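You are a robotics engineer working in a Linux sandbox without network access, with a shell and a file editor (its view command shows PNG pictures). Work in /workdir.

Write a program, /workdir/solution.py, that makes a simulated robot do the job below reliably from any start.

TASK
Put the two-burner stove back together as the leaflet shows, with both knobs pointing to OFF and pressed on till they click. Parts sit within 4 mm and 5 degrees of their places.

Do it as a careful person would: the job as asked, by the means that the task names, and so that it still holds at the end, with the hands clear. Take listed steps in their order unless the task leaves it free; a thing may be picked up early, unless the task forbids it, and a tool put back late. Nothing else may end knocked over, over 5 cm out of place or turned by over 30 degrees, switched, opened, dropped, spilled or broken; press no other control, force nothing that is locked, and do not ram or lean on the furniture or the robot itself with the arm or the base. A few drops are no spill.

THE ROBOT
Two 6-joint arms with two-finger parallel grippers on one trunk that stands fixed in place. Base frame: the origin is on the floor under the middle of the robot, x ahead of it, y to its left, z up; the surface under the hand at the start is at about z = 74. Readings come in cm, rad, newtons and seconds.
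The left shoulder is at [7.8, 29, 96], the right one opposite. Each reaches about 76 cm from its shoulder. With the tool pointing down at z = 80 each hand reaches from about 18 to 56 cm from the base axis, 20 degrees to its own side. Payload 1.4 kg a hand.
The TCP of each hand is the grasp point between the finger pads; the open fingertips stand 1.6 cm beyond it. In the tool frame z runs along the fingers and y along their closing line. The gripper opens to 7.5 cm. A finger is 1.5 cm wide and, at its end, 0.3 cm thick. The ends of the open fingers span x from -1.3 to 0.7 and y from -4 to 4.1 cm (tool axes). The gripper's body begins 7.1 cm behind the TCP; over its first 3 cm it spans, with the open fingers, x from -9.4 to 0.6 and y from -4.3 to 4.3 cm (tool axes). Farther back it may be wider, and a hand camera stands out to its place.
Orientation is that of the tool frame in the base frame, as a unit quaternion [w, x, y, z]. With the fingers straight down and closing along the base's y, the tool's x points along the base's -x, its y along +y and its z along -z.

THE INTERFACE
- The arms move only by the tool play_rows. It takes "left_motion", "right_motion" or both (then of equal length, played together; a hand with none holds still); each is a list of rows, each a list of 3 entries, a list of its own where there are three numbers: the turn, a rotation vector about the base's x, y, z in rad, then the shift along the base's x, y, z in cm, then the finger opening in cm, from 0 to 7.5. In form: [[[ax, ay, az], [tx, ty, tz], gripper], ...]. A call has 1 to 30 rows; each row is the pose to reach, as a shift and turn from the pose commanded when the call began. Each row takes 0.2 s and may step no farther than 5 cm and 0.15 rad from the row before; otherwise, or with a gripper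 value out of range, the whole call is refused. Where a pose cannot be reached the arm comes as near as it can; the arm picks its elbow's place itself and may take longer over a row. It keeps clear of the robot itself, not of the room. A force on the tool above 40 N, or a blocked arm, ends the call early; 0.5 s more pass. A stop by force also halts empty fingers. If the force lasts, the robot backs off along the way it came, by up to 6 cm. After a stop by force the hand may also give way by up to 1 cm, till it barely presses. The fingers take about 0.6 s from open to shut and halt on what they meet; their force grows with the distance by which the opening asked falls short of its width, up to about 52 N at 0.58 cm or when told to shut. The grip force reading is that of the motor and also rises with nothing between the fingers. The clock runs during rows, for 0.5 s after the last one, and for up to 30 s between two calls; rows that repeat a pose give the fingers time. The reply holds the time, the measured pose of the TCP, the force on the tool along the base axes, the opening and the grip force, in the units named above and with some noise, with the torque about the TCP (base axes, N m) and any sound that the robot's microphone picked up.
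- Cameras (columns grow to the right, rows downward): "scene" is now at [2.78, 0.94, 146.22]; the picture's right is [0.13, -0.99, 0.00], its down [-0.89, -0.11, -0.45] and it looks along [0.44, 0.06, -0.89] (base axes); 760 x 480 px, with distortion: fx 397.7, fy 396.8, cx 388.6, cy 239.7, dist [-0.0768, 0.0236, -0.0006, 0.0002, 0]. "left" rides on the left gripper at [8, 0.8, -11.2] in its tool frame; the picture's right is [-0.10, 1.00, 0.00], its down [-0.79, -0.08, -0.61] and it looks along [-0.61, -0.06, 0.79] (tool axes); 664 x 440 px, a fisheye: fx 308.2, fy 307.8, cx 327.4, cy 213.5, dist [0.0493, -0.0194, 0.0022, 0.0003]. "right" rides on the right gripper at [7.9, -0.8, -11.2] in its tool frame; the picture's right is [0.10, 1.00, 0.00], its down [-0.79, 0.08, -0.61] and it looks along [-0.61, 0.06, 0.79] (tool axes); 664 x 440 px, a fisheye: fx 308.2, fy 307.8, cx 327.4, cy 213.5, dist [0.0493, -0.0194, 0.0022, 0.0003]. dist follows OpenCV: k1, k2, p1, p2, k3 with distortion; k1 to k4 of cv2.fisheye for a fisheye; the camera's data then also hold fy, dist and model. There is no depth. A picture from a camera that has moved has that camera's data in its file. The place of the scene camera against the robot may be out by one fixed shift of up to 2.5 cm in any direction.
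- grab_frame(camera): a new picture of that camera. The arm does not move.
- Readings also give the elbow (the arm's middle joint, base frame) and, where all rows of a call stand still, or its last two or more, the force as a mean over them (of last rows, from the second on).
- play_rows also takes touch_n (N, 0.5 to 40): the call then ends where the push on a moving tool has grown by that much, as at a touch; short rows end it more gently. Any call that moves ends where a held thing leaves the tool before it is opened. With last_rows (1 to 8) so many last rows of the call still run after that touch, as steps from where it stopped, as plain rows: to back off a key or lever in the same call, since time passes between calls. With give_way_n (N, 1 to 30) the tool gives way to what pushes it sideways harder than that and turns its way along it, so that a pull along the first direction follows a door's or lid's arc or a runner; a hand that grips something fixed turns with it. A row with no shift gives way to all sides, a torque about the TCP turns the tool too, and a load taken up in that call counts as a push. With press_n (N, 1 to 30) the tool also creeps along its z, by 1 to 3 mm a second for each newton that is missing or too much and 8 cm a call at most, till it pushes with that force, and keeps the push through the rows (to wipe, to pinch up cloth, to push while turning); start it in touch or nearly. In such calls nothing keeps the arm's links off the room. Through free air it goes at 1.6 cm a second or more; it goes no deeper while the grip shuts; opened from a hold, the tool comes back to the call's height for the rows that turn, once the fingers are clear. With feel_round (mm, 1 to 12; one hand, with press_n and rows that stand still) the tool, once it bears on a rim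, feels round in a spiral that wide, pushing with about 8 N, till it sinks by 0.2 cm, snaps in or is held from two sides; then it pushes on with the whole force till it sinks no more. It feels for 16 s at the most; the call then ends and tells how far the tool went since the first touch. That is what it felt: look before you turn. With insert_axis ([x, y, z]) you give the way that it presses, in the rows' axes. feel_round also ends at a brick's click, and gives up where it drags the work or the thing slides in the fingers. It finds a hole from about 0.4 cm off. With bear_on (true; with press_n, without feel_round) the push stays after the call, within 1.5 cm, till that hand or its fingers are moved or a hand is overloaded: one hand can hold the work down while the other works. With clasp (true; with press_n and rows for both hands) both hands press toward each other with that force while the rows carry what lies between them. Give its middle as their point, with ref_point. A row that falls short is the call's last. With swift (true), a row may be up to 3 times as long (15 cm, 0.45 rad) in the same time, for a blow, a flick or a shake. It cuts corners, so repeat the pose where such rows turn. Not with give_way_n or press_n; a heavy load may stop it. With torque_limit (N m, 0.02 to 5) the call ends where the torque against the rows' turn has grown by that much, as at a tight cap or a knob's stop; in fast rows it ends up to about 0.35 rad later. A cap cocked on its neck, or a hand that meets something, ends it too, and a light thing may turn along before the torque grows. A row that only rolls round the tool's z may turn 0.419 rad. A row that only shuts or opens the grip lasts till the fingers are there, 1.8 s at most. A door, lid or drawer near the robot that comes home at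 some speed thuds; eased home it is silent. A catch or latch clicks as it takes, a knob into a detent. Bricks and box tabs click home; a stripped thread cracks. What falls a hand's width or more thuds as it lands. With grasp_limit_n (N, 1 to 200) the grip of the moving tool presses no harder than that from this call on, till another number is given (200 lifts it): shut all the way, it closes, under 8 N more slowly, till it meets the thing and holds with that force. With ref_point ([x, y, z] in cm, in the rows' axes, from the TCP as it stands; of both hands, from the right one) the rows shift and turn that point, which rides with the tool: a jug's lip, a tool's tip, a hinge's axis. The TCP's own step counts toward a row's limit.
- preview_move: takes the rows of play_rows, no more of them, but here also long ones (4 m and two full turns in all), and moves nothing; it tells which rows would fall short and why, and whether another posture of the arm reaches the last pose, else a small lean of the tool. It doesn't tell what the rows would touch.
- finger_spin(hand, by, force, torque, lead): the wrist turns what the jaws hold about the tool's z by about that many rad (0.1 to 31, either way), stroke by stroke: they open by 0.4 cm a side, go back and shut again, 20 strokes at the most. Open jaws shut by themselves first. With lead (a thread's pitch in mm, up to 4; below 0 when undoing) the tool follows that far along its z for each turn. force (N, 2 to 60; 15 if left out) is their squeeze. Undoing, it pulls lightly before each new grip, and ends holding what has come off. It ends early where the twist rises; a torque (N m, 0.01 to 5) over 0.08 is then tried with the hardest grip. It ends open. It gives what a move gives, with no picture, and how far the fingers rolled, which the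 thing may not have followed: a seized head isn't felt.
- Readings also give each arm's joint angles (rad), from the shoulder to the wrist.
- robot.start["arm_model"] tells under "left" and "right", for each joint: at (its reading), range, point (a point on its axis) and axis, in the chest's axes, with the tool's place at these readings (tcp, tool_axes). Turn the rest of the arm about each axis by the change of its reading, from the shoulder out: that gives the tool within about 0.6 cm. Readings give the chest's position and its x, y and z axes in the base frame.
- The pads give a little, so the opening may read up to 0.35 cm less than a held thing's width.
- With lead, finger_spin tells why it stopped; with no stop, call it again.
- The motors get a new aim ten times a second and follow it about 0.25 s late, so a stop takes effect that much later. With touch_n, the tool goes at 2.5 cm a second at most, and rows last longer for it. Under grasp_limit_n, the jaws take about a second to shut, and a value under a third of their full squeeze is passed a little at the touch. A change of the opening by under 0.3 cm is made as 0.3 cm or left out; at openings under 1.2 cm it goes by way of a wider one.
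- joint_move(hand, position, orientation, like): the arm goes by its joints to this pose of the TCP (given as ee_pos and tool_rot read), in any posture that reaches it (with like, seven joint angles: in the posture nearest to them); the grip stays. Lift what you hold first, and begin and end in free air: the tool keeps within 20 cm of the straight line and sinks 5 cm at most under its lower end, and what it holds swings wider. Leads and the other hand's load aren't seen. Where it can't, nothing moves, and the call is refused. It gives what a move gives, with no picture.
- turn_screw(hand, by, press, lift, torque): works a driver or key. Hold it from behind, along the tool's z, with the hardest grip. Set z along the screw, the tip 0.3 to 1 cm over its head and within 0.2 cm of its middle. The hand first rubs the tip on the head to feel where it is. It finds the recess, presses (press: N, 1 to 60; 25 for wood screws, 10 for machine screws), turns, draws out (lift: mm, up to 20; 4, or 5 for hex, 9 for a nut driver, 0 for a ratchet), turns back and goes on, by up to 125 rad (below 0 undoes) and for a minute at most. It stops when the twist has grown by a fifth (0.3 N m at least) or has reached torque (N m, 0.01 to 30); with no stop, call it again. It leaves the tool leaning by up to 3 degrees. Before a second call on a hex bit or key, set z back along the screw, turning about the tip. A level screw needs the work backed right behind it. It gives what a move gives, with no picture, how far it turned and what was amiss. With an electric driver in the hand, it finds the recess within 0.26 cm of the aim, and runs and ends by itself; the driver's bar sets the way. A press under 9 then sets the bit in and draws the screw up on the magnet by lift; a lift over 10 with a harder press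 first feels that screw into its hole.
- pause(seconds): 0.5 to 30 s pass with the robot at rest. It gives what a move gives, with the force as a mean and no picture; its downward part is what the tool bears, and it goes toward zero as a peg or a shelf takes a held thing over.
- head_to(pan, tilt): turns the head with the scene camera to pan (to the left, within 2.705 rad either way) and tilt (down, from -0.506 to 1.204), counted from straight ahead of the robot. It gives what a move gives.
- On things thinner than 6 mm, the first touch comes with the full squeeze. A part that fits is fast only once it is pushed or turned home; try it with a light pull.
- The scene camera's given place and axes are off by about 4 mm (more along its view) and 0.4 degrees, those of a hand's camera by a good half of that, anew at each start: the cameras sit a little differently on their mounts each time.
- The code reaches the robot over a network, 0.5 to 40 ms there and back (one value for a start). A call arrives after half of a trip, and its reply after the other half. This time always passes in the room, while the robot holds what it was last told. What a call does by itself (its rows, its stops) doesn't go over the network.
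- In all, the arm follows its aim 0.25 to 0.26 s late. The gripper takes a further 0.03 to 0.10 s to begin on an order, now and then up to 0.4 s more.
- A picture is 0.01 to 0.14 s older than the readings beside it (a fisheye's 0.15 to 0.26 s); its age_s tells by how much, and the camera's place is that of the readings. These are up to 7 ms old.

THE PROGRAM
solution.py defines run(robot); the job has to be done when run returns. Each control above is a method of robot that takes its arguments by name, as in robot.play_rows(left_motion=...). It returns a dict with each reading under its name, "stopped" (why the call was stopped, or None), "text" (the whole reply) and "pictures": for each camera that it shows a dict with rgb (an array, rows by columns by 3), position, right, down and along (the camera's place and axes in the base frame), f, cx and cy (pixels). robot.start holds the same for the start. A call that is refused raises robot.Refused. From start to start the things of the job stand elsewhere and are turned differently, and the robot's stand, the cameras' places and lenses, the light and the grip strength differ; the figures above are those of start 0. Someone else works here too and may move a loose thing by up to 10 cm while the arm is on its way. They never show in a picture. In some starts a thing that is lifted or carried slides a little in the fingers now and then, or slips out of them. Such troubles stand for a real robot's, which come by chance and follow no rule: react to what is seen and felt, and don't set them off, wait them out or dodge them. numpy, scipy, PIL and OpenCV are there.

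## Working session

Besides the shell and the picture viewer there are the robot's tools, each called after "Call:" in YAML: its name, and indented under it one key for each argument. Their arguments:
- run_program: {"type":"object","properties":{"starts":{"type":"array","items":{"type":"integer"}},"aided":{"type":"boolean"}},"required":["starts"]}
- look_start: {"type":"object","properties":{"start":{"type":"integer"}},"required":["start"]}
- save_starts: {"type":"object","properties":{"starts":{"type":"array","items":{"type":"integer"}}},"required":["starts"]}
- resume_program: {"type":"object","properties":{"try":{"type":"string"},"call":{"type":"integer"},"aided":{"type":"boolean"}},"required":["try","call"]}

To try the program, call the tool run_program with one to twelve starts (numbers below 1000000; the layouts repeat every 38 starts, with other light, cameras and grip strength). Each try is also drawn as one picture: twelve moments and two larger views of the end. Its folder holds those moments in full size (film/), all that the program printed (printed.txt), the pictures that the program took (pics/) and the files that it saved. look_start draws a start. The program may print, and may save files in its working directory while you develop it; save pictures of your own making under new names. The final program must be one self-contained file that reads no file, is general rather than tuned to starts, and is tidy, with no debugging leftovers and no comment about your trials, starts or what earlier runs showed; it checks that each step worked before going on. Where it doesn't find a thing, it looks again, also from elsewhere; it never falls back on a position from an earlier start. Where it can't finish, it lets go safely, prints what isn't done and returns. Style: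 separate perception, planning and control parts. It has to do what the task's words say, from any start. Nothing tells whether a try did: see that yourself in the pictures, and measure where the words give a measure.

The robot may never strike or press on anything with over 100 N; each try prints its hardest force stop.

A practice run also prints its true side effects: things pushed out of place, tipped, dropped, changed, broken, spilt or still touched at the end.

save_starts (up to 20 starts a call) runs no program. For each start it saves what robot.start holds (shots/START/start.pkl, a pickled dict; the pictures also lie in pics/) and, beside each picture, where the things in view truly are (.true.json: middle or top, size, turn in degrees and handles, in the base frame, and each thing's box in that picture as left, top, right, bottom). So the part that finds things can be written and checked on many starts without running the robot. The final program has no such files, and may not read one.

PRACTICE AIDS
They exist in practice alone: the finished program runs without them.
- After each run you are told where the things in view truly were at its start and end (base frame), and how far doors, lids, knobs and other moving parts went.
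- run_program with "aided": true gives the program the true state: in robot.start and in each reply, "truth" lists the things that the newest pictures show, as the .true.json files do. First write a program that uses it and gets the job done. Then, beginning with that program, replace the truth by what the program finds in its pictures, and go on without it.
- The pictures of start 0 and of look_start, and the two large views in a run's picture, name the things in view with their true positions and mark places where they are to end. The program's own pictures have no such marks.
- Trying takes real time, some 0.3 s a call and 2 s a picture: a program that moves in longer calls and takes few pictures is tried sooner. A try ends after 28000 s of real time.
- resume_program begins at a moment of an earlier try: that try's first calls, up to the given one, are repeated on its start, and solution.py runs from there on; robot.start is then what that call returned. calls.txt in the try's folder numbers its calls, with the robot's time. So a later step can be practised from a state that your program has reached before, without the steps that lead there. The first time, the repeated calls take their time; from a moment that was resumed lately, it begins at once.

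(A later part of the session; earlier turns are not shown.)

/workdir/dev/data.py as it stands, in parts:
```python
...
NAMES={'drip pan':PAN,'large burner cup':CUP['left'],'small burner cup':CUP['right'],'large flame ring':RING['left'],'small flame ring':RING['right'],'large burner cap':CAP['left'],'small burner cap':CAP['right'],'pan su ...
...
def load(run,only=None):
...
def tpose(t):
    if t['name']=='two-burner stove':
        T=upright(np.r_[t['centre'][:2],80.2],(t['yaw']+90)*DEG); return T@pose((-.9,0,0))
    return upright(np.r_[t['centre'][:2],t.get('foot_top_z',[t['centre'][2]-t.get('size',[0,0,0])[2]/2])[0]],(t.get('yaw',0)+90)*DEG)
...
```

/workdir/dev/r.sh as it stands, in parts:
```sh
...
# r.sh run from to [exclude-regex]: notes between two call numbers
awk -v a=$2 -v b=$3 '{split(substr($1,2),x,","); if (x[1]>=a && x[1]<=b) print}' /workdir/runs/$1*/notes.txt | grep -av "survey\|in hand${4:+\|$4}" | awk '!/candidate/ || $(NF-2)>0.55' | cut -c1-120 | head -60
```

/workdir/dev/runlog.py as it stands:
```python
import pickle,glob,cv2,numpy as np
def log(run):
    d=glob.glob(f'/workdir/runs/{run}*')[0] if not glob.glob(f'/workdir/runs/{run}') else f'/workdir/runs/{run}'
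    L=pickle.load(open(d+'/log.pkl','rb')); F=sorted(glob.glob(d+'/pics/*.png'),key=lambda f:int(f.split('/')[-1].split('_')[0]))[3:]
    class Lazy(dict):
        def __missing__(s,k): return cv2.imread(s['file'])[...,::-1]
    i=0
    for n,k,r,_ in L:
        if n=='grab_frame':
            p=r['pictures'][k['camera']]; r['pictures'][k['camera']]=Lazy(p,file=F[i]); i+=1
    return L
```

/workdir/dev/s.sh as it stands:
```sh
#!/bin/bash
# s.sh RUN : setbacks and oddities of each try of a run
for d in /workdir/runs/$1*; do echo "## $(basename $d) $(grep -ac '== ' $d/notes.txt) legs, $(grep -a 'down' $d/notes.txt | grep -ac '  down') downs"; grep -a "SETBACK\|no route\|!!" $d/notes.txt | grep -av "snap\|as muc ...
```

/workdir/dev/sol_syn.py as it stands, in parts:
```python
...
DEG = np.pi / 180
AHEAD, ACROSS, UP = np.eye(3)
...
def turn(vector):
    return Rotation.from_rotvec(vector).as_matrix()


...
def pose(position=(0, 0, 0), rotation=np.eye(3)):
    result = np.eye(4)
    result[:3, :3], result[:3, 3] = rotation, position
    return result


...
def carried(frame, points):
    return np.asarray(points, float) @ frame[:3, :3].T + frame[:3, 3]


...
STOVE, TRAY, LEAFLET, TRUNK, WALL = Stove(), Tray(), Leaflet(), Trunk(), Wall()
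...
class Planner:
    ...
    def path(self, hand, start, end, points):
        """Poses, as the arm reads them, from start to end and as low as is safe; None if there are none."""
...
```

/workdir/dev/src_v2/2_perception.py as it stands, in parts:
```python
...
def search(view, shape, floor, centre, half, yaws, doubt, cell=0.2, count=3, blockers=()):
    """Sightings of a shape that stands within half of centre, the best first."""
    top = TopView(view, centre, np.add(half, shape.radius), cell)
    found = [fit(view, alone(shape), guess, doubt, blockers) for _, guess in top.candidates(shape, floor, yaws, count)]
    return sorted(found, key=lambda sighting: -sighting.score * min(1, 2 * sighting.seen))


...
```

Call:
run_program:
  starts: [23,45,41,7,42,43,44,46,47,50,51,54]
  aided: true

```text
start 23: the program ran to its end; ended at 798 s after 463 calls; force stops 0; side effects: none; picture: runs/023_start23/film.png
truly, at the start (base frame, cm): two-burner stove middle [36.0, -2.9, 77.7], turned -90.0 degrees; drip pan middle [30.2, 47.5, 75.0], turned -152.0 degrees; large burner cup middle [67.7, -33.2, 75.0], turned 142.0 degrees; large flame ring middle [47.2, 29.6, 75.2], turned -88.0 degrees; large burner cap middle [38.8, -35.5, 75.0], turned -90.0 degrees; pan support middle [51.1, 45.5, 77.0], turned -88.0 degrees; drip pan middle [33.7, -51.3, 75.0], turned -90.0 degrees; small burner cup middle [56.6, 28.0, 75.4], turned -85.0 degrees; small flame ring middle [55.0, -33.3, 75.2], turned 61.0 degrees; small burner cap middle [36.1, 29.0, 75.0], turned -120.0 degrees; pan support middle [52.5, -51.2, 77.0], turned -90.0 degrees; stove knob middle [26.6, 30.8, 75.5], turned -52.0 degrees; stove knob middle [27.3, -37.9, 75.5], turned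 97.0 degrees; blue stove tray middle [43.5, -45.9, 74.6], turned -90.0 degrees; green stove tray middle [42.3, 39.8, 74.6], turned -88.0 degrees; stove leaflet middle [69.6, -3.5, 87.3], turned -92.0 degrees
truly, at the end (base frame, cm): two-burner stove middle [36.0, -2.9, 77.7], turned -90.0 degrees; drip pan middle [38.2, 8.9, 80.8], turned 88.0 degrees; large burner cup middle [38.1, 9.0, 81.5], turned -173.0 degrees; large flame ring middle [38.0, 9.0, 82.7], turned -148.0 degrees; large burner cap middle [38.0, 9.0, 83.6], turned -15.0 degrees; pan support middle [38.3, 9.1, 82.8], turned -90.0 degrees; drip pan middle [38.3, -14.8, 80.8], turned -46.0 degrees; small burner cup middle [38.3, -14.9, 81.5], turned -70.0 degrees; small flame ring middle [38.2, -14.9, 82.7], turned 151.0 degrees; small burner cap middle [38.2, -14.9, 83.6], turned -165.0 degrees; pan support middle [38.3, -14.9, 82.8], turned -90.0 degrees; stove knob middle [24.7, 2.0, 81.5], turned -89.0 degrees; stove knob middle [24.8, -8.0, 81.5], turned -90.0 degrees; green stove tray middle [42.3, 39.8, 74.6], turned -88.0 degrees; blue stove tray middle [43.6, -45.9, 74.6], turned -90.0 degrees; roti cloth middle [45.6, 68.1, 75.3], its own corners [[38.0, 68.6, 74.1], [45.6, 72.8, 74.1], [58.2, 73.2, 74.1], [46.9, 63.0, 74.1]], 30% lying open

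start 45: the program ran to its end; ended at 906 s after 488 calls; force stops 0; side effects: none; picture: runs/023_start45/film.png
truly, at the start (base frame, cm): two-burner stove middle [41.1, 11.6, 77.7], turned -89.0 degrees; drip pan middle [37.2, 63.7, 75.0], turned 10.0 degrees; large burner cup middle [59.6, -23.1, 75.4], turned 0.0 degrees; large flame ring middle [52.4, 44.1, 75.2], turned -90.0 degrees; large burner cap middle [43.2, -20.1, 75.0], turned -90.0 degrees; pan support middle [57.0, 59.8, 77.0], turned -90.0 degrees; drip pan middle [38.2, -36.0, 75.0], turned -90.0 degrees; small burner cup middle [60.9, 40.5, 75.4], turned -15.0 degrees; small flame ring middle [51.7, -18.6, 75.2], turned 134.0 degrees; small burner cap middle [42.5, 46.8, 75.0], turned -156.0 degrees; pan support middle [57.0, -35.8, 77.0], turned -90.0 degrees; stove knob middle [31.8, 46.2, 75.5], turned -136.0 degrees; stove knob middle [34.0, -23.1, 75.5], turned -103.0 degrees; blue stove tray middle [48.0, -30.5, 74.6], turned -90.0 degrees; green stove tray middle [48.0, 54.5, 74.6], turned -90.0 degrees
truly, at the end (base frame, cm): two-burner stove middle [41.1, 11.6, 77.7], turned -89.0 degrees; drip pan middle [43.2, 23.6, 80.8], turned -35.0 degrees; large burner cup middle [43.1, 23.6, 81.5], turned 32.0 degrees; large flame ring middle [43.0, 23.6, 82.7], turned -134.0 degrees; large burner cap middle [43.0, 23.6, 83.6], turned -98.0 degrees; pan support middle [43.2, 23.7, 82.8], turned -89.0 degrees; drip pan middle [43.7, -0.3, 80.8], turned -14.0 degrees; small burner cup middle [43.6, -0.3, 81.5], turned -75.0 degrees; small flame ring middle [43.6, -0.2, 82.7], turned 90.0 degrees; small burner cap middle [43.6, -0.1, 83.6], turned 130.0 degrees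; pan support middle [43.7, -0.2, 82.8], turned -89.0 degrees; stove knob middle [29.8, 16.4, 81.5], turned -89.0 degrees; stove knob middle [30.0, 6.4, 81.5], turned -89.0 degrees; green stove tray middle [48.0, 54.5, 74.6], turned -90.0 degrees

start 41: the program ran to its end; ended at 849 s after 471 calls; force stops 0; side effects: none; picture: runs/023_start41/film.png
truly, at the start (base frame, cm): two-burner stove middle [42.8, -7.8, 77.7], turned -88.0 degrees; drip pan middle [32.5, 42.4, 75.0], turned 76.0 degrees; large burner cup middle [57.5, -39.2, 75.4], turned -41.0 degrees; large flame ring middle [49.2, 22.4, 75.3], turned 72.0 degrees; large burner cap middle [37.6, -41.7, 75.0], turned 151.0 degrees; pan support middle [52.2, 40.6, 77.0], turned -90.0 degrees; drip pan middle [32.1, -55.9, 75.0], turned -168.0 degrees; small burner cup middle [59.3, 25.2, 75.4], turned -120.0 degrees; small flame ring middle [47.4, -40.1, 75.2], turned -90.0 degrees; small burner cap middle [35.6, 22.1, 75.0], turned 3.0 degrees; pan support middle [52.0, -55.8, 77.0], turned -90.0 degrees; stove knob middle [29.2, 29.2, 75.5], turned 116.0 degrees; stove knob middle [27.3, -39.8, 75.5], turned 153.0 degrees; green stove tray middle [43.2, 35.3, 74.6], turned -90.0 degrees; blue stove tray middle [43.0, -50.5, 74.6], turned -90.0 degrees; roti cloth middle [45.6, 63.1, 75.3], its own corners [[38.0, 63.6, 74.1], [45.6, 67.8, 74.1], [58.2, 68.2, 74.1], [46.9, 58.0, 74.1]], 30% lying open
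truly, at the end (base frame, cm): two-burner stove middle [42.8, -7.8, 77.7], turned -88.0 degrees; drip pan middle [44.8, 4.3, 80.8], turned 7.0 degrees; large burner cup middle [44.6, 4.2, 81.5], turned 37.0 degrees; large flame ring middle [44.5, 4.3, 82.7], turned 131.0 degrees; large burner cap middle [44.5, 4.2, 83.6], turned -147.0 degrees; pan support middle [44.8, 4.2, 82.8], turned -88.0 degrees; drip pan middle [45.5, -19.9, 80.8], turned -106.0 degrees; small burner cup middle [45.3, -19.8, 81.5], turned 169.0 degrees; small flame ring middle [45.3, -19.8, 82.7], turned -73.0 degrees; small burner cap middle [45.3, -19.8, 83.6], turned 22.0 degrees; pan support middle [45.5, -19.8, 82.8], turned -88.0 degrees; stove knob middle [31.4, -3.2, 81.5], turned -89.0 degrees; stove knob middle [31.7, -13.2, 81.5], turned -89.0 degrees; blue stove tray middle [43.0, -50.5, 74.6], turned -90.0 degrees; green stove tray middle [43.2, 35.3, 74.6], turned -90.0 degrees; roti cloth middle [45.6, 63.1, 75.3], its own corners [[38.0, 63.6, 74.1], [45.6, 67.8, 74.1], [58.2, 68.2, 74.1], [46.9, 58.0, 74.1]], 30% lying open

start 7: the program ran to its end; ended at 854 s after 484 calls; force stops 0; side effects: none; picture: runs/023_start7/film.png
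truly, at the start (base frame, cm): two-burner stove middle [41.1, 11.6, 77.7], turned -89.0 degrees; drip pan middle [37.2, 63.7, 75.0], turned 10.0 degrees; large burner cup middle [59.6, -23.1, 75.4], turned 0.0 degrees; large flame ring middle [52.4, 44.1, 75.2], turned -90.0 degrees; large burner cap middle [43.2, -20.1, 75.0], turned -90.0 degrees; pan support middle [57.0, 59.8, 77.0], turned -90.0 degrees; drip pan middle [38.2, -36.0, 75.0], turned -90.0 degrees; small burner cup middle [60.9, 40.5, 75.4], turned -15.0 degrees; small flame ring middle [51.7, -18.6, 75.2], turned 134.0 degrees; small burner cap middle [42.5, 46.8, 75.0], turned -156.0 degrees; pan support middle [57.0, -35.8, 77.0], turned -90.0 degrees; stove knob middle [31.8, 46.2, 75.5], turned -136.0 degrees; stove knob middle [34.0, -23.1, 75.5], turned -103.0 degrees; green stove tray middle [48.0, 54.5, 74.6], turned -90.0 degrees; blue stove tray middle [48.0, -30.5, 74.6], turned -90.0 degrees
truly, at the end (base frame, cm): two-burner stove middle [41.1, 11.6, 77.7], turned -89.0 degrees; drip pan middle [43.3, 23.8, 80.8], turned -48.0 degrees; large burner cup middle [43.1, 23.7, 81.5], turned 32.0 degrees; large flame ring middle [43.0, 23.7, 82.7], turned -139.0 degrees; large burner cap middle [43.0, 23.7, 83.6], turned 17.0 degrees; pan support middle [43.3, 23.6, 82.8], turned -89.0 degrees; drip pan middle [43.5, -0.3, 80.8], turned -44.0 degrees; small burner cup middle [43.6, -0.3, 81.5], turned -75.0 degrees; small flame ring middle [43.6, -0.3, 82.7], turned 87.0 degrees; small burner cap middle [43.6, -0.3, 83.6], turned 128.0 degrees; pan support middle [43.7, -0.4, 82.8], turned -89.0 degrees; stove knob middle [29.8, 16.5, 81.5], turned -89.0 degrees; stove knob middle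 [30.0, 6.5, 81.5], turned -89.0 degrees; green stove tray middle [48.0, 54.5, 74.6], turned -90.0 degrees; blue stove tray middle [48.0, -30.4, 74.6], turned -90.0 degrees

start 42: the program ran to its end; ended at 817 s after 456 calls; force stops 0; side effects: none; picture: runs/023_start42/film.png
truly, at the start (base frame, cm): two-burner stove middle [44.5, -3.0, 77.7], turned -90.0 degrees; drip pan middle [36.9, 46.1, 75.0], turned -88.0 degrees; large burner cup middle [74.8, -33.4, 75.0], turned 131.0 degrees; large flame ring middle [50.2, 29.8, 75.2], turned -24.0 degrees; large burner cap middle [43.2, -35.1, 75.0], turned -90.0 degrees; pan support middle [55.7, 46.4, 77.0], turned -88.0 degrees; drip pan middle [35.3, -53.5, 75.0], turned 57.0 degrees; small burner cup middle [62.5, 33.4, 75.4], turned -15.0 degrees; small flame ring middle [52.2, -31.5, 75.3], turned -33.0 degrees; small burner cap middle [39.8, 34.7, 75.0], turned -92.0 degrees; pan support middle [57.0, -50.8, 77.0], turned -90.0 degrees; stove knob middle [32.6, 32.5, 75.5], turned 32.0 degrees; stove knob middle [36.3, -36.2, 75.5], turned 71.0 degrees; green stove tray middle [46.9, 40.9, 74.6], turned -88.0 degrees; blue stove tray middle [48.0, -45.5, 74.6], turned -90.0 degrees; roti cloth middle [50.6, 68.1, 75.3], its own corners [[43.0, 68.6, 74.1], [50.6, 72.8, 74.1], [63.2, 73.2, 74.1], [51.9, 63.0, 74.1]], 30% lying open
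truly, at the end (base frame, cm): two-burner stove middle [44.5, -3.0, 77.7], turned -90.0 degrees; drip pan middle [46.8, 9.1, 80.8], turned -148.0 degrees; large burner cup middle [46.7, 9.1, 81.5], turned -91.0 degrees; large flame ring middle [46.7, 9.1, 82.7], turned -98.0 degrees; large burner cap middle [46.7, 9.1, 83.6], turned -60.0 degrees; pan support middle [46.9, 9.0, 82.8], turned -90.0 degrees; drip pan middle [46.8, -15.0, 80.8], turned 101.0 degrees; small burner cup middle [46.8, -15.1, 81.5], turned -75.0 degrees; small flame ring middle [46.8, -15.0, 82.7], turned 72.0 degrees; small burner cap middle [46.8, -15.1, 83.6], turned -151.0 degrees; pan support middle [46.8, -15.0, 82.8], turned -90.0 degrees; stove knob middle [33.3, 2.0, 81.5], turned -90.0 degrees; stove knob middle [33.3, -8.0, 81.5], turned -90.0 degrees; blue stove tray middle [48.0, -45.5, 74.6], turned -90.0 degrees; green stove tray middle [46.9, 40.9, 74.6], turned -88.0 degrees

start 43: the program ran to its end; ended at 763 s after 440 calls; force stops 0; side effects: none; picture: runs/023_start43/film.png
truly, at the start (base frame, cm): two-burner stove middle [45.3, 7.9, 77.7], turned -91.0 degrees; drip pan middle [40.1, 57.5, 75.0], turned -92.0 degrees; large burner cup middle [65.3, -23.0, 75.4], turned 17.0 degrees; large flame ring middle [53.8, 41.2, 75.2], turned -92.0 degrees; large burner cap middle [44.9, -24.7, 75.0], turned -88.0 degrees; pan support middle [58.9, 56.7, 77.0], turned -92.0 degrees; drip pan middle [37.2, -40.0, 75.0], turned -94.0 degrees; small burner cup middle [64.1, 43.8, 75.4], turned 11.0 degrees; small flame ring middle [52.4, -25.0, 75.2], turned -94.0 degrees; small burner cap middle [42.4, 46.0, 75.0], turned 90.0 degrees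; pan support middle [56.0, -41.0, 77.0], turned -94.0 degrees; stove knob middle [33.2, 43.4, 75.5], turned -91.0 degrees; stove knob middle [35.2, -28.6, 75.5], turned -113.0 degrees; blue stove tray middle [47.4, -35.1, 74.6], turned -94.0 degrees; green stove tray middle [49.7, 51.7, 74.6], turned -92.0 degrees
truly, at the end (base frame, cm): two-burner stove middle [45.3, 7.9, 77.7], turned -91.0 degrees; drip pan middle [47.6, 19.9, 80.8], turned -136.0 degrees; large burner cup middle [47.6, 19.8, 81.5], turned 104.0 degrees; large flame ring middle [47.5, 19.8, 82.7], turned -152.0 degrees; large burner cap middle [47.5, 19.9, 83.6], turned -13.0 degrees; pan support middle [47.8, 19.8, 82.8], turned -91.0 degrees; drip pan middle [47.3, -4.0, 80.8], turned -47.0 degrees; small burner cup middle [47.4, -4.2, 81.5], turned -64.0 degrees; small flame ring middle [47.3, -4.3, 82.7], turned -64.0 degrees; small burner cap middle [47.3, -4.2, 83.6], turned 14.0 degrees; pan support middle [47.4, -4.1, 82.8], turned -90.0 degrees; stove knob middle [34.1, 13.0, 81.5], turned -90.0 degrees; stove knob middle [34.0, 3.0, 81.5], turned -90.0 degrees; blue stove tray middle [47.4, -35.1, 74.6], turned -94.0 degrees; green stove tray middle [49.7, 51.7, 74.6], turned -92.0 degrees

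start 44: the program ran to its end; ended at 960 s after 508 calls; force stops 0; side effects: none; picture: runs/023_start44/film.png
truly, at the start (base frame, cm): two-burner stove middle [48.0, -8.3, 77.7], turned -89.0 degrees; drip pan middle [38.8, 40.6, 75.0], turned -92.0 degrees; large burner cup middle [64.5, -39.9, 75.4], turned 88.0 degrees; large flame ring middle [52.5, 24.2, 75.2], turned -92.0 degrees; large burner cap middle [39.1, -39.9, 75.0], turned 134.0 degrees; pan support middle [57.6, 39.8, 77.0], turned -92.0 degrees; drip pan middle [36.3, -57.6, 75.0], turned -91.0 degrees; small burner cup middle [60.3, 21.4, 75.4], turned 85.0 degrees; small flame ring middle [55.9, -41.9, 75.2], turned -81.0 degrees; small burner cap middle [43.9, 26.5, 75.0], turned -156.0 degrees; pan support middle [53.4, -57.3, 77.0], turned -1.0 degrees; stove knob middle [34.4, 21.9, 75.5], turned 104.0 degrees; stove knob middle [30.0, -42.6, 75.5], turned -52.0 degrees; blue stove tray middle [46.3, -52.3, 74.6], turned -91.0 degrees; green stove tray middle [48.5, 34.8, 74.6], turned -92.0 degrees
truly, at the end (base frame, cm): two-burner stove middle [48.0, -8.3, 77.7], turned -89.0 degrees; drip pan middle [50.0, 3.9, 80.8], turned -136.0 degrees; large burner cup middle [50.0, 3.8, 81.5], turned -179.0 degrees; large flame ring middle [50.0, 3.7, 82.7], turned -91.0 degrees; large burner cap middle [49.9, 3.7, 83.6], turned -105.0 degrees; pan support middle [50.2, 3.7, 82.8], turned -89.0 degrees; drip pan middle [50.5, -20.4, 80.8], turned -30.0 degrees; small burner cup middle [50.4, -20.4, 81.5], turned 102.0 degrees; small flame ring middle [50.3, -20.4, 82.7], turned -50.0 degrees; small burner cap middle [50.4, -20.4, 83.6], turned 113.0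 degrees; pan support middle [50.5, -20.3, 82.8], turned 1.0 degrees; stove knob middle [36.7, -3.5, 81.5], turned -89.0 degrees; stove knob middle [36.9, -13.5, 81.5], turned -89.0 degrees; blue stove tray middle [46.3, -52.3, 74.6], turned -91.0 degrees; green stove tray middle [48.5, 34.8, 74.6], turned -92.0 degrees; roti cloth middle [50.6, 63.1, 75.3], its own corners [[43.0, 63.6, 74.1], [50.6, 67.8, 74.1], [63.2, 68.2, 74.1], [51.9, 58.0, 74.1]], 30% lying open

start 46: the program ran to its end; ended at 902 s after 495 calls; force stops 0; side effects: none; picture: runs/023_start46/film.png
truly, at the start (base frame, cm): two-burner stove middle [49.7, 11.7, 77.7], turned -90.0 degrees; drip pan middle [42.0, 60.4, 75.0], turned -86.0 degrees; large burner cup middle [70.7, -17.1, 75.4], turned 161.0 degrees; large flame ring middle [58.8, 45.7, 75.2], turned 77.0 degrees; large burner cap middle [48.2, -20.1, 75.0], turned -89.0 degrees; pan support middle [60.7, 61.5, 77.0], turned -86.0 degrees; drip pan middle [40.6, -35.6, 75.1], turned 140.0 degrees; small burner cup middle [68.9, 42.5, 75.4], turned -62.0 degrees; small flame ring middle [58.9, -16.9, 75.2], turned -59.0 degrees; small burner cap middle [48.8, 47.5, 75.0], turned 26.0 degrees; pan support middle [62.4, -35.4, 77.0], turned -89.0 degrees; stove knob middle [38.2, 47.7, 75.5], turned 37.0 degrees; stove knob middle [35.7, -19.7, 75.5], turned -91.0 degrees; blue stove tray middle [53.2, -30.4, 74.6], turned -89.0 degrees; green stove tray middle [52.1, 55.6, 74.6], turned -86.0 degrees
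truly, at the end (base frame, cm): two-burner stove middle [49.7, 11.7, 77.7], turned -90.0 degrees; drip pan middle [52.1, 23.8, 80.8], turned -131.0 degrees; large burner cup middle [52.0, 23.7, 81.5], turned -82.0 degrees; large flame ring middle [51.9, 23.6, 82.7], turned 62.0 degrees; large burner cap middle [52.0, 23.6, 83.6], turned -44.0 degrees; pan support middle [52.1, 23.7, 82.8], turned -90.0 degrees; drip pan middle [51.8, -0.2, 80.8], turned 171.0 degrees; small burner cup middle [52.0, -0.3, 81.5], turned -92.0 degrees; small flame ring middle [51.9, -0.3, 82.7], turned -103.0 degrees; small burner cap middle [51.9, -0.1, 83.6], turned -35.0 degrees; pan support middle [51.9, -0.4, 82.8], turned -90.0 degrees; stove knob middle [38.5, 16.8, 81.5], turned -90.0 degrees; stove knob middle [38.4, 6.8, 81.5], turned -91.0 degrees

start 47: the program ran to its end; ended at 749 s after 438 calls; force stops 0; side effects: none; picture: runs/023_start47/film.png
truly, at the start (base frame, cm): two-burner stove middle [39.9, 1.0, 77.7], turned -90.0 degrees; drip pan middle [31.5, 52.9, 75.0], turned 71.0 degrees; large burner cup middle [53.4, -31.5, 75.4], turned -63.0 degrees; large flame ring middle [48.0, 35.2, 75.2], turned -88.0 degrees; large burner cap middle [33.2, -30.5, 75.0], turned -104.0 degrees; pan support middle [52.1, 51.0, 77.0], turned -88.0 degrees; drip pan middle [32.1, -45.1, 75.0], turned -70.0 degrees; small burner cup middle [55.7, 35.4, 75.4], turned -148.0 degrees; small flame ring middle [65.3, -29.9, 74.8], turned -131.0 degrees; small burner cap middle [37.4, 37.2, 75.0], turned -80.0 degrees; pan support middle [52.0, -45.8, 77.0], turned -90.0 degrees; stove knob middle [28.2, 32.8, 75.5], turned 29.0 degrees; stove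 knob middle [26.1, -28.6, 75.5], turned -96.0 degrees; blue stove tray middle [43.0, -40.5, 74.6], turned -90.0 degrees; green stove tray middle [43.3, 45.4, 74.6], turned -88.0 degrees; stove leaflet middle [69.8, 0.7, 87.3], turned -88.0 degrees
truly, at the end (base frame, cm): two-burner stove middle [39.9, 1.0, 77.7], turned -90.0 degrees; drip pan middle [42.2, 13.0, 80.8], turned 12.0 degrees; large burner cup middle [42.1, 13.0, 81.5], turned -2.0 degrees; large flame ring middle [42.1, 13.0, 82.7], turned -122.0 degrees; large burner cap middle [42.1, 13.0, 83.6], turned -89.0 degrees; pan support middle [42.2, 13.0, 82.8], turned -90.0 degrees; drip pan middle [41.9, -11.1, 80.8], turned -25.0 degrees; small burner cup middle [42.1, -11.0, 81.5], turned 167.0 degrees; small flame ring middle [42.1, -10.9, 82.7], turned -100.0 degrees; small burner cap middle [42.1, -10.9, 83.6], turned -140.0 degrees; pan support middle [42.1, -11.1, 82.8], turned -90.0 degrees; stove knob middle [28.7, 6.0, 81.5], turned -90.0 degrees; stove knob middle [28.6, -4.0, 81.5], turned -91.0 degrees; green stove tray middle [43.3, 45.4, 74.6], turned -88.0 degrees; blue stove tray middle [43.1, -40.4, 74.6], turned -90.0 degrees

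start 50: the program ran to its end; ended at 802 s after 446 calls; force stops 0; side effects: none; picture: runs/023_start50/film.png
truly, at the start (base frame, cm): two-burner stove middle [39.5, -3.0, 77.7], turned -90.0 degrees; drip pan middle [32.1, 48.5, 75.0], turned -27.0 degrees; large burner cup middle [63.8, -33.8, 75.1], turned -96.0 degrees; large flame ring middle [47.4, 29.1, 75.2], turned -90.0 degrees; large burner cap middle [35.2, -34.5, 75.0], turned 165.0 degrees; pan support middle [52.0, 44.8, 77.0], turned -90.0 degrees; drip pan middle [33.3, -48.3, 75.0], turned 1.0 degrees; small burner cup middle [59.2, 26.8, 75.4], turned -10.0 degrees; small flame ring middle [54.7, -36.4, 75.2], turned 55.0 degrees; small burner cap middle [37.6, 25.3, 75.1], turned -178.0 degrees; pan support middle [52.0, -50.8, 77.0], turned -90.0 degrees; stove knob middle [27.6, 30.4, 75.5], turned 27.0 degrees; stove knob middle [27.6, -37.6, 75.5], turned 88.0 degrees; green stove tray middle [43.0, 39.5, 74.6], turned -90.0 degrees; blue stove tray middle [43.0, -45.5, 74.6], turned -90.0 degrees; roti cloth middle [45.6, 68.1, 75.3], its own corners [[38.0, 68.6, 74.1], [45.6, 72.8, 74.1], [58.2, 73.2, 74.1], [46.9, 63.0, 74.1]], 30% lying open
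truly, at the end (base frame, cm): two-burner stove middle [39.5, -3.0, 77.7], turned -90.0 degrees; drip pan middle [41.9, 9.0, 80.8], turned -87.0 degrees; large burner cup middle [41.8, 9.1, 81.5], turned -51.0 degrees; large flame ring middle [41.7, 9.0, 82.7], turned -150.0 degrees; large burner cap middle [41.8, 8.9, 83.6], turned 165.0 degrees; pan support middle [41.8, 9.0, 82.8], turned -90.0 degrees; drip pan middle [41.7, -14.9, 80.8], turned 32.0 degrees; small burner cup middle [41.8, -15.0, 81.5], turned -20.0 degrees; small flame ring middle [41.7, -15.0, 82.7], turned 100.0 degrees; small burner cap middle [41.7, -15.0, 83.6], turned 106.0 degrees; pan support middle [41.9, -15.0, 82.8], turned -90.0 degrees; stove knob middle [28.3, 2.0, 81.5], turned -90.0 degrees; stove knob middle [28.3, -8.0, 81.5], turned -90.0 degrees; green stove tray middle [43.0, 39.5, 74.6], turned -90.0 degrees; blue stove tray middle [43.0, -45.5, 74.6], turned -90.0 degrees; roti cloth middle [45.6, 68.1, 75.3], its own corners [[38.0, 68.6, 74.1], [45.6, 72.8, 74.1], [58.2, 73.2, 74.1], [46.9, 63.0, 74.1]], 30% lying open

start 51: the program ran to its end; ended at 743 s after 432 calls; force stops 0; side effects: none; picture: runs/023_start51/film.png
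truly, at the start (base frame, cm): two-burner stove middle [43.6, 1.9, 77.7], turned -91.0 degrees; drip pan middle [30.3, 49.5, 75.0], turned -123.0 degrees; large burner cup middle [48.1, -30.9, 75.4], turned -2.0 degrees; large flame ring middle [46.6, 32.2, 75.2], turned 82.0 degrees; large burner cap middle [37.9, -30.6, 75.0], turned -91.0 degrees; pan support middle [51.6, 50.0, 77.0], turned -90.0 degrees; drip pan middle [32.5, -46.4, 75.0], turned -91.0 degrees; small burner cup middle [58.2, 30.2, 75.4], turned 104.0 degrees; small flame ring middle [67.9, -31.7, 74.8], turned -130.0 degrees; small burner cap middle [37.8, 34.4, 75.0], turned -90.0 degrees; pan support middle [51.3, -46.6, 77.0], turned -91.0 degrees; stove knob middle [28.6, 34.4, 75.5], turned -55.0 degrees; stove knob middle [28.7, -30.4, 75.5], turned -161.0 degrees; green stove tray middle [42.6, 44.7, 74.6], turned -90.0 degrees; blue stove tray middle [42.4, -41.1, 74.6], turned -91.0 degrees; roti cloth middle [45.6, 73.1, 75.3], its own corners [[38.0, 73.6, 74.1], [45.6, 77.8, 74.1], [58.2, 78.2, 74.1], [46.9, 68.1, 74.1]], 30% lying open
truly, at the end (base frame, cm): two-burner stove middle [43.6, 1.9, 77.7], turned -91.0 degrees; drip pan middle [46.0, 14.0, 80.8], turned 175.0 degrees; large burner cup middle [45.9, 13.8, 81.5], turned 42.0 degrees; large flame ring middle [45.8, 13.9, 82.7], turned -21.0 degrees; large burner cap middle [45.8, 13.9, 83.6], turned -61.0 degrees; pan support middle [46.1, 13.9, 82.8], turned -91.0 degrees; drip pan middle [45.8, -10.2, 80.8], turned 14.0 degrees; small burner cup middle [45.6, -10.1, 81.5], turned 73.0 degrees; small flame ring middle [45.6, -10.1, 82.7], turned -99.0 degrees; small burner cap middle [45.7, -10.1, 83.6], turned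 -135.0 degrees; pan support middle [45.7, -10.2, 82.8], turned -91.0 degrees; stove knob middle [32.4, 7.0, 81.5], turned -90.0 degrees; stove knob middle [32.3, -3.0, 81.5], turned -91.0 degrees; green stove tray middle [42.6, 44.7, 74.6], turned -90.0 degrees; blue stove tray middle [42.4, -41.1, 74.6], turned -91.0 degrees

start 54: the program ran to its end; ended at 1113 s after 558 calls; force stops 0; side effects: none; picture: runs/023_start54/film.png
truly, at the start (base frame, cm): two-burner stove middle [49.5, -3.0, 77.7], turned -90.0 degrees; drip pan middle [46.5, 48.3, 75.0], turned -93.0 degrees; large burner cup middle [76.5, -30.7, 75.0], turned 168.0 degrees; large flame ring middle [58.3, 27.7, 75.3], turned -59.0 degrees; large burner cap middle [53.8, -34.7, 75.0], turned -158.0 degrees; pan support middle [63.5, 45.5, 77.0], turned -95.0 degrees; drip pan middle [43.3, -52.1, 75.0], turned -91.0 degrees; small burner cup middle [68.0, 31.1, 75.4], turned 30.0 degrees; small flame ring middle [75.6, -38.6, 74.8], turned -104.0 degrees; small burner cap middle [48.5, 31.0, 75.0], turned -95.0 degrees; pan support middle [62.1, -52.2, 77.0], turned -91.0 degrees; stove knob middle [39.4, 28.6, 75.5], turned -7.0 degrees; stove knob middle [37.4, -39.5, 75.5], turned -86.0 degrees; green stove tray middle [54.1, 40.9, 74.6], turned -95.0 degrees; blue stove tray middle [53.2, -46.7, 74.6], turned -91.0 degrees; roti cloth middle [55.6, 68.1, 75.3], its own corners [[48.0, 68.6, 74.1], [55.6, 72.8, 74.1], [68.2, 73.2, 74.1], [56.9, 63.0, 74.1]], 30% lying open
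truly, at the end (base frame, cm): two-burner stove middle [49.5, -3.0, 77.7], turned -90.0 degrees; drip pan middle [51.9, 9.0, 80.8], turned -153.0 degrees; large burner cup middle [51.7, 9.1, 81.5], turned 43.0 degrees; large flame ring middle [51.7, 9.1, 82.7], turned -165.0 degrees; large burner cap middle [51.7, 9.1, 83.6], turned -174.0 degrees; pan support middle [51.8, 9.1, 82.8], turned -90.0 degrees; drip pan middle [51.8, -15.0, 80.8], turned -45.0 degrees; small burner cup middle [51.7, -15.1, 81.5], turned -31.0 degrees; small flame ring middle [51.7, -15.2, 82.7], turned 179.0 degrees; small burner cap middle [51.8, -15.1, 83.6], turned -155.0 degrees; pan support middle [51.8, -15.0, 82.8], turned -90.0 degrees; stove knob middle [38.3, 2.0, 81.5], turned -89.0 degrees; stove knob middle [38.3, -8.0, 81.5], turned -90.0 degrees
```

```bash
cd /workdir/dev; cat ../runs/023_*/printed.txt; ./s.sh 023 110 8; cat /tmp/synth.txt | awk 'NF>2' | cut -c1-170; cat > final_err.py <<'E'
import sys,os; sys.path.insert(0,'/workdir/dev')
from data import *
from collections import defaultdict
E=defaultdict(list)
for d in sorted(sum((glob.glob(f'/workdir/runs/{p}_*') for p in sys.argv[1:]),[])):
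    if os.path.getsize(d+'/printed.txt')>5: continue
    L=pickle.load(open(d+'/log.pkl','rb'))
    T=[r for n,k,r,_ in L if n=='grab_frame'][-1].get('truth')
    if not T: continue
    S=tpose(next(t for t in T if t['name']=='two-burner stove'))@pose((-.04,0,0))
    for t in T:
        if t['name'] in NAMES:
            p=carried(inv(S),t['centre']); side='left' if p[1]>0 else 'right'
            e=p[:2]-(STOVE.STEM if 'knob' in t['name'] else STOVE.BURNER)[side]
            if norm(e)<1: E[t['name'].split()[-1],side].append(e)
for k in sorted(E):
    e=np.array(E[k]); print(k,len(e),'mean',e.mean(0),'sd',e.std(0),'max',np.sort(norm(e,axis=1))[-4:])
E
python final_err.py 020 022 023
```

```text
## 023_start23 14 legs, 12 downs
## 023_start41 15 legs, 12 downs
## 023_start42 14 legs, 12 downs
## 023_start43 14 legs, 12 downs
## 023_start44 18 legs, 12 downs
## 023_start45 17 legs, 12 downs
[78,18]    !! play_rows stopped in row 4 (right hand): the arm was blocked (forearm on something outside) []
[78,18] SETBACK stopped in row 4 (right hand): the arm was blocked (forearm on something outside 1.48
[272,62] SETBACK it has slipped in the fingers 0.00
## 023_start46 16 legs, 13 downs
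[319,75]    !! play_rows stopped in row 3 (left hand): the held thing left the tool []
[319,75] SETBACK stopped in row 3 (left hand): the held thing left the tool; the commanded pose i 0.00
## 023_start47 13 legs, 12 downs
## 023_start50 17 legs, 12 downs
## 023_start51 15 legs, 12 downs
[80,20]    !! play_rows stopped in row 6 (right hand): the arm was blocked (forearm on something outside) []
[80,20] SETBACK stopped in row 6 (right hand): the arm was blocked (forearm on something outside 1.53
## 023_start54 22 legs, 12 downs
[116,28] SETBACK the fingers have missed it 0.00
[275,63] SETBACK the fingers have missed it 0.00
## 023_start7 16 legs, 13 downs
1 1 l-cap r S c0.0 t0 d25.4
15 15 l-cup r R c9.8 t54 wall 0 d73.1
16 16 l-cup r R c9.6 t45 wall 0 d70.5 | s-ring r R c14.4 t45 wall 1.5 d70.1
27 1 l-cap r S c0.0 t0 d25.4
41 15 l-cup r R c9.9 t54 wall 0 d73.1
42 16 l-cup r R c9.6 t45 wall 0 d70.5 | s-ring r R c14.4 t45 wall 1.5 d70.1
47 21 right knob NO ROUTE [ 65.81 -25.7   74.4 ] -90
53 1 l-cap r S c0.0 t0 d25.4
67 15 l-cup r R c9.8 t54 wall 0 d73.1
68 16 l-cup r R c9.6 t45 wall 0 d70.5 | s-ring r R c14.4 t45 wall 1.5 d70.1
69 17 l-cup r S c2.6 t27 wall 0.0 d58.9
('cap', 'left') 31 mean [-0.11  0.  ] sd [0.12 0.07] max [0.29 0.3  0.3  0.31]
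('cap', 'right') 31 mean [-0.06  0.02] sd [0.09 0.1 ] max [0.22 0.22 0.26 0.31]
('cup', 'left') 31 mean [-0.08  0.01] sd [0.07 0.07] max [0.21 0.21 0.21 0.21]
('cup', 'right') 31 mean [-0.03 -0.01] sd [0.09 0.06] max [0.17 0.19 0.21 0.22]
('knob', 'left') 31 mean [-0.03 -0.01] sd [0.04 0.07] max [0.13 0.14 0.15 0.15]
('knob', 'right') 31 mean [-0.02 -0.01] sd [0.04 0.07] max [0.11 0.13 0.14 0.14]
('pan', 'left') 31 mean [0.   0.04] sd [0.1 0.1] max [0.2  0.2  0.22 0.25]
('pan', 'right') 31 mean [ 0.   -0.04] sd [0.11 0.11] max [0.22 0.23 0.25 0.31]
('ring', 'left') 31 mean [-0.14  0.02] sd [0.09 0.08] max [0.3  0.3  0.3  0.31]
('ring', 'right') 31 mean [-0.06 -0.02] sd [0.08 0.09] max [0.22 0.22 0.22 0.24]
('support', 'left') 31 mean [0.03 0.  ] sd [0.07 0.05] max [0.13 0.15 0.15 0.21]
('support', 'right') 31 mean [ 0.04 -0.03] sd [0.09 0.06] max [0.18 0.19 0.21 0.25]
```

```bash
cd /workdir/dev; cat > /tmp/bias.py <<'E'
import sys,os,re; sys.path.insert(0,'/workdir/dev')
from data import *
from collections import defaultdict
E=defaultdict(list)
num=lambda s: np.array([float(x) for x in re.findall(r'-?\d+\.\d*',s[s.index(' [')+1:s.index(']',s.index(' ['))])])
for d in sorted(sum((glob.glob(f'/workdir/runs/{p}_*') for p in sys.argv[1:]),[])):
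    if os.path.getsize(d+'/printed.txt')>5: continue
    L=pickle.load(open(d+'/log.pkl','rb')); G=[r for n,k,r,_ in L if n=='grab_frame']
    T=G[-1].get('truth')
    if not T: continue
    S=tpose(next(t for t in T if t['name']=='two-burner stove'))@pose((-.04,0,0))
    def err(T,name):
        side='left' if name.split()[0] in('left','large') else 'right'
        o=[carried(inv(S),t['centre'])[:2]-(STOVE.STEM if 'knob' in name else STOVE.BURNER)[side] for t in T if t['name'].split()[-1]==name.split()[-1]]
        return min(o,key=norm) if o else np.full(2,np.nan)
    for l in open(d+'/notes.txt'):
        pic=int(l[1:l.index(']')].split(',')[1])
        if '==' in l: name=' '.join(re.split(' (?:left|right) (?:final|rest|slide)',l.split('== ')[1])[0].split()); hand=re.search(' (left|right) (?:final|rest|slide)',l).group(1); tilt=float(l.split('tilt')[1].split()[0])
        if '  servo' in l: servo=-num(l)[3:5]; ts=err(G[pic]['truth'],name)
        if '  down' in l: down=num(l)[3:5]; td=err(G[pic]['truth'],name)
        if '  seat' in l: E[name].append(np.r_[servo,ts,down,td,num(l)[3:5],err(G[pic]['truth'],name),err(T,name),tilt])
print('servo | true | down | true | seat | true | end | tilt')
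for k in E:
    e=np.array(E[k]); print(f'{k:18}',np.nanmean(e,0)); print(' '*18,np.nanstd(e,0))
pickle.dump(dict(E),open('/tmp/bias.pkl','wb'))
E
python /tmp/bias.py 020 022 023
```

```text
servo | true | down | true | seat | true | end | tilt
left drip pan      [ 0.01  0.03 -0.    0.02  0.07  0.02  0.04  0.02  0.03  0.04  0.01  0.04  0.    0.04 56.  ]
                   [0.04 0.04 0.1  0.08 0.05 0.11 0.09 0.1  0.06 0.1  0.1  0.1  0.1  0.1  0.  ]
right drip pan     [ 0.01 -0.02 -0.02 -0.02  0.05 -0.    0.03 -0.02  0.02 -0.03  0.   -0.03  0.   -0.04 56.  ]
                   [0.05 0.05 0.09 0.07 0.07 0.08 0.09 0.1  0.08 0.08 0.11 0.1  0.11 0.11 0.  ]
large burner cup   [-0.01 -0.01 -0.13 -0.04  0.04  0.04 -0.08 -0.01 -0.08  0.   -0.08 -0.01 -0.08  0.01 17.42]
                   [ 0.06  0.06  0.11  0.12  0.06  0.07  0.08  0.09  0.07  0.07  0.09  0.08  0.07  0.07 12.53]
small burner cup   [-0.    0.03 -0.08  0.07  0.05 -0.05 -0.03  0.02 -0.02  0.01 -0.01  0.01 -0.03 -0.01 25.97]
                   [0.04 0.05 0.08 0.1  0.05 0.04 0.09 0.07 0.07 0.07 0.09 0.07 0.09 0.06 9.81]
large flame ring   [-0.01 -0.03 -0.19  0.04  0.02 -0.04 -0.17  0.02 -0.15  0.03 -0.16  0.02 -0.14  0.02  8.94]
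                   [0.06 0.06 0.09 0.08 0.07 0.05 0.07 0.08 0.06 0.06 0.07 0.07 0.09 0.08 7.02]
small flame ring   [-0.02 -0.01 -0.13 -0.06  0.04  0.02 -0.08 -0.03 -0.02 -0.01 -0.07 -0.03 -0.06 -0.02 15.87]
                   [ 0.05  0.06  0.12  0.07  0.08  0.07  0.09  0.08  0.1   0.09  0.09  0.09  0.08  0.09 10.3 ]
large burner cap   [-0.01 -0.01 -0.19 -0.06  0.01  0.05 -0.11  0.   -0.06  0.03 -0.11  0.   -0.11  0.   21.68]
                   [ 0.05  0.07  0.11  0.14  0.08  0.08  0.12  0.07  0.09  0.08  0.12  0.07  0.12  0.07 12.11]
small burner cap   [ 0.02 -0.01 -0.1   0.05  0.03 -0.06 -0.07  0.02 -0.03 -0.01 -0.06  0.02 -0.06  0.02 24.84]
                   [0.05 0.05 0.08 0.13 0.07 0.07 0.08 0.11 0.08 0.09 0.09 0.1  0.09 0.1  9.18]
left pan support   [ 0.    0.01 -0.    0.    0.03  0.01  0.03  0.    0.03  0.01  0.03  0.    0.03  0.   16.1 ]
                   [ 0.04  0.05  0.09  0.05  0.06  0.04  0.07  0.05  0.05  0.05  0.07  0.05  0.07  0.05 11.11]
right pan support  [-0.01 -0.01 -0.04 -0.01  0.06 -0.02  0.04 -0.03  0.05 -0.03  0.04 -0.03  0.04 -0.03 11.35]
                   [0.04 0.07 0.09 0.08 0.05 0.05 0.09 0.06 0.05 0.05 0.09 0.06 0.09 0.06 7.92]
left knob          [-0.02  0.01 -0.05  0.    0.01 -0.01 -0.02 -0.01 -0.    0.01 -0.03 -0.01 -0.03 -0.01  2.94]
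                   [0.05 0.05 0.1  0.08 0.04 0.03 0.05 0.05 0.01 0.01 0.04 0.07 0.04 0.07 5.67]
right knob         [-0.02 -0.01 -0.04 -0.01 -0.    0.   -0.02 -0.01  0.   -0.   -0.02 -0.01 -0.02 -0.01  4.23]
                   [0.04 0.05 0.1  0.09 0.05 0.02 0.05 0.07 0.01 0.01 0.04 0.07 0.04 0.07 6.  ]
```

```bash
cd /workdir/dev; cat > /tmp/bias2.py <<'E'
import sys,os,re; sys.path.insert(0,'/workdir/dev')
from data import *
from collections import defaultdict
E=defaultdict(list)
num=lambda s: np.array([float(x) for x in re.findall(r'-?\d+\.\d*',s[s.index(' [')+1:s.index(']',s.index(' ['))])])
for d in sorted(sum((glob.glob(f'/workdir/runs/{p}_*') for p in sys.argv[1:]),[])):
    if os.path.getsize(d+'/printed.txt')>5: continue
    L=pickle.load(open(d+'/log.pkl','rb')); G=[(r,k['camera']) for n,k,r,_ in L if n=='grab_frame']
    T=G[-1][0].get('truth')
    if not T: continue
    S=tpose(next(t for t in T if t['name']=='two-burner stove'))@pose((-.04,0,0))
    def err(T,name):
        side='left' if name.split()[0] in('left','large') else 'right'
        o=[carried(inv(S),t['centre'])[:2]-(STOVE.STEM if 'knob' in name else STOVE.BURNER)[side] for t in T if t['name'].split()[-1]==name.split()[-1]]
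        return min(o,key=norm) if o else np.full(2,np.nan)
    base={}
    for l in open(d+'/notes.txt'):
        pic=int(l[1:l.index(']')].split(',')[1])
        if '==' in l: name=' '.join(re.split(' (?:left|right) (?:final|rest|slide)',l.split('== ')[1])[0].split()); yaw=float(l.split()[-1])*DEG; tilt=float(l.split('tilt')[1].split()[0])
        if '  down' in l:
            b=base.get(name.split()[0],0)*0.6*('ring' in name or 'cap' in name)
            down=num(l); e=down[3:5]+b-err(G[pic][0]['truth'],name)
        if '  seat' in l:
            base[name.split()[0]]=num(l)[3:5]
            E[name].append(np.r_[(turn(-UP*yaw)@np.r_[e,0])[:2],down[5],(turn(-UP*yaw)@down[:3])[:2],tilt])
print('measured-true in heading frame, dz, lean xy, tilt')
for k in E:
    e=np.array(E[k]); print(f'{k:18}',np.nanmean(e,0),np.nanstd(e,0))
pickle.dump(dict(E),open('/tmp/bias.pkl','wb'))
E
python /tmp/bias2.py 020 022 023
```

```text
measured-true in heading frame, dz, lean xy, tilt
left drip pan      [ 0.04  0.02  0.01 -0.03 -0.37 56.  ] [0.08 0.07 0.03 0.14 0.22 0.  ]
right drip pan     [ 0.    0.02  0.01 -0.03 -0.32 56.  ] [0.09 0.06 0.04 0.17 0.21 0.  ]
large burner cup   [ 0.16  0.01 -0.08  0.03 -0.2  17.42] [ 0.08  0.07  0.05  0.22  0.74 12.53]
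small burner cup   [ 0.11 -0.   -0.03 -0.   -0.13 25.97] [0.08 0.06 0.05 0.35 0.32 9.81]
large flame ring   [ 0.16 -0.   -0.08 -0.11 -0.06  8.94] [0.07 0.05 0.07 0.37 0.75 7.02]
small flame ring   [ 0.12  0.   -0.01 -0.04 -0.01 15.87] [ 0.07  0.04  0.05  0.28  0.27 10.3 ]
large burner cap   [ 0.07  0.02  0.05  0.08  0.37 21.68] [ 0.13  0.07  0.08  0.5   1.12 12.11]
small burner cap   [ 0.13 -0.01 -0.01  0.08  0.24 24.84] [0.1  0.08 0.05 0.38 0.51 9.18]
left pan support   [-0.01  0.01  0.03  0.   -0.03 16.1 ] [ 0.06  0.04  0.02  0.05  0.13 11.11]
right pan support  [ 0.02  0.01  0.01 -0.06 -0.1  11.35] [0.07 0.04 0.02 0.05 0.09 7.92]
left knob          [ 0.03  0.    0.07 -0.04  0.11  2.94] [0.07 0.05 0.07 0.13 0.37 5.67]
right knob         [0.02 0.01 0.04 0.03 0.05 4.23] [0.07 0.06 0.03 0.16 0.31 6.  ]
```

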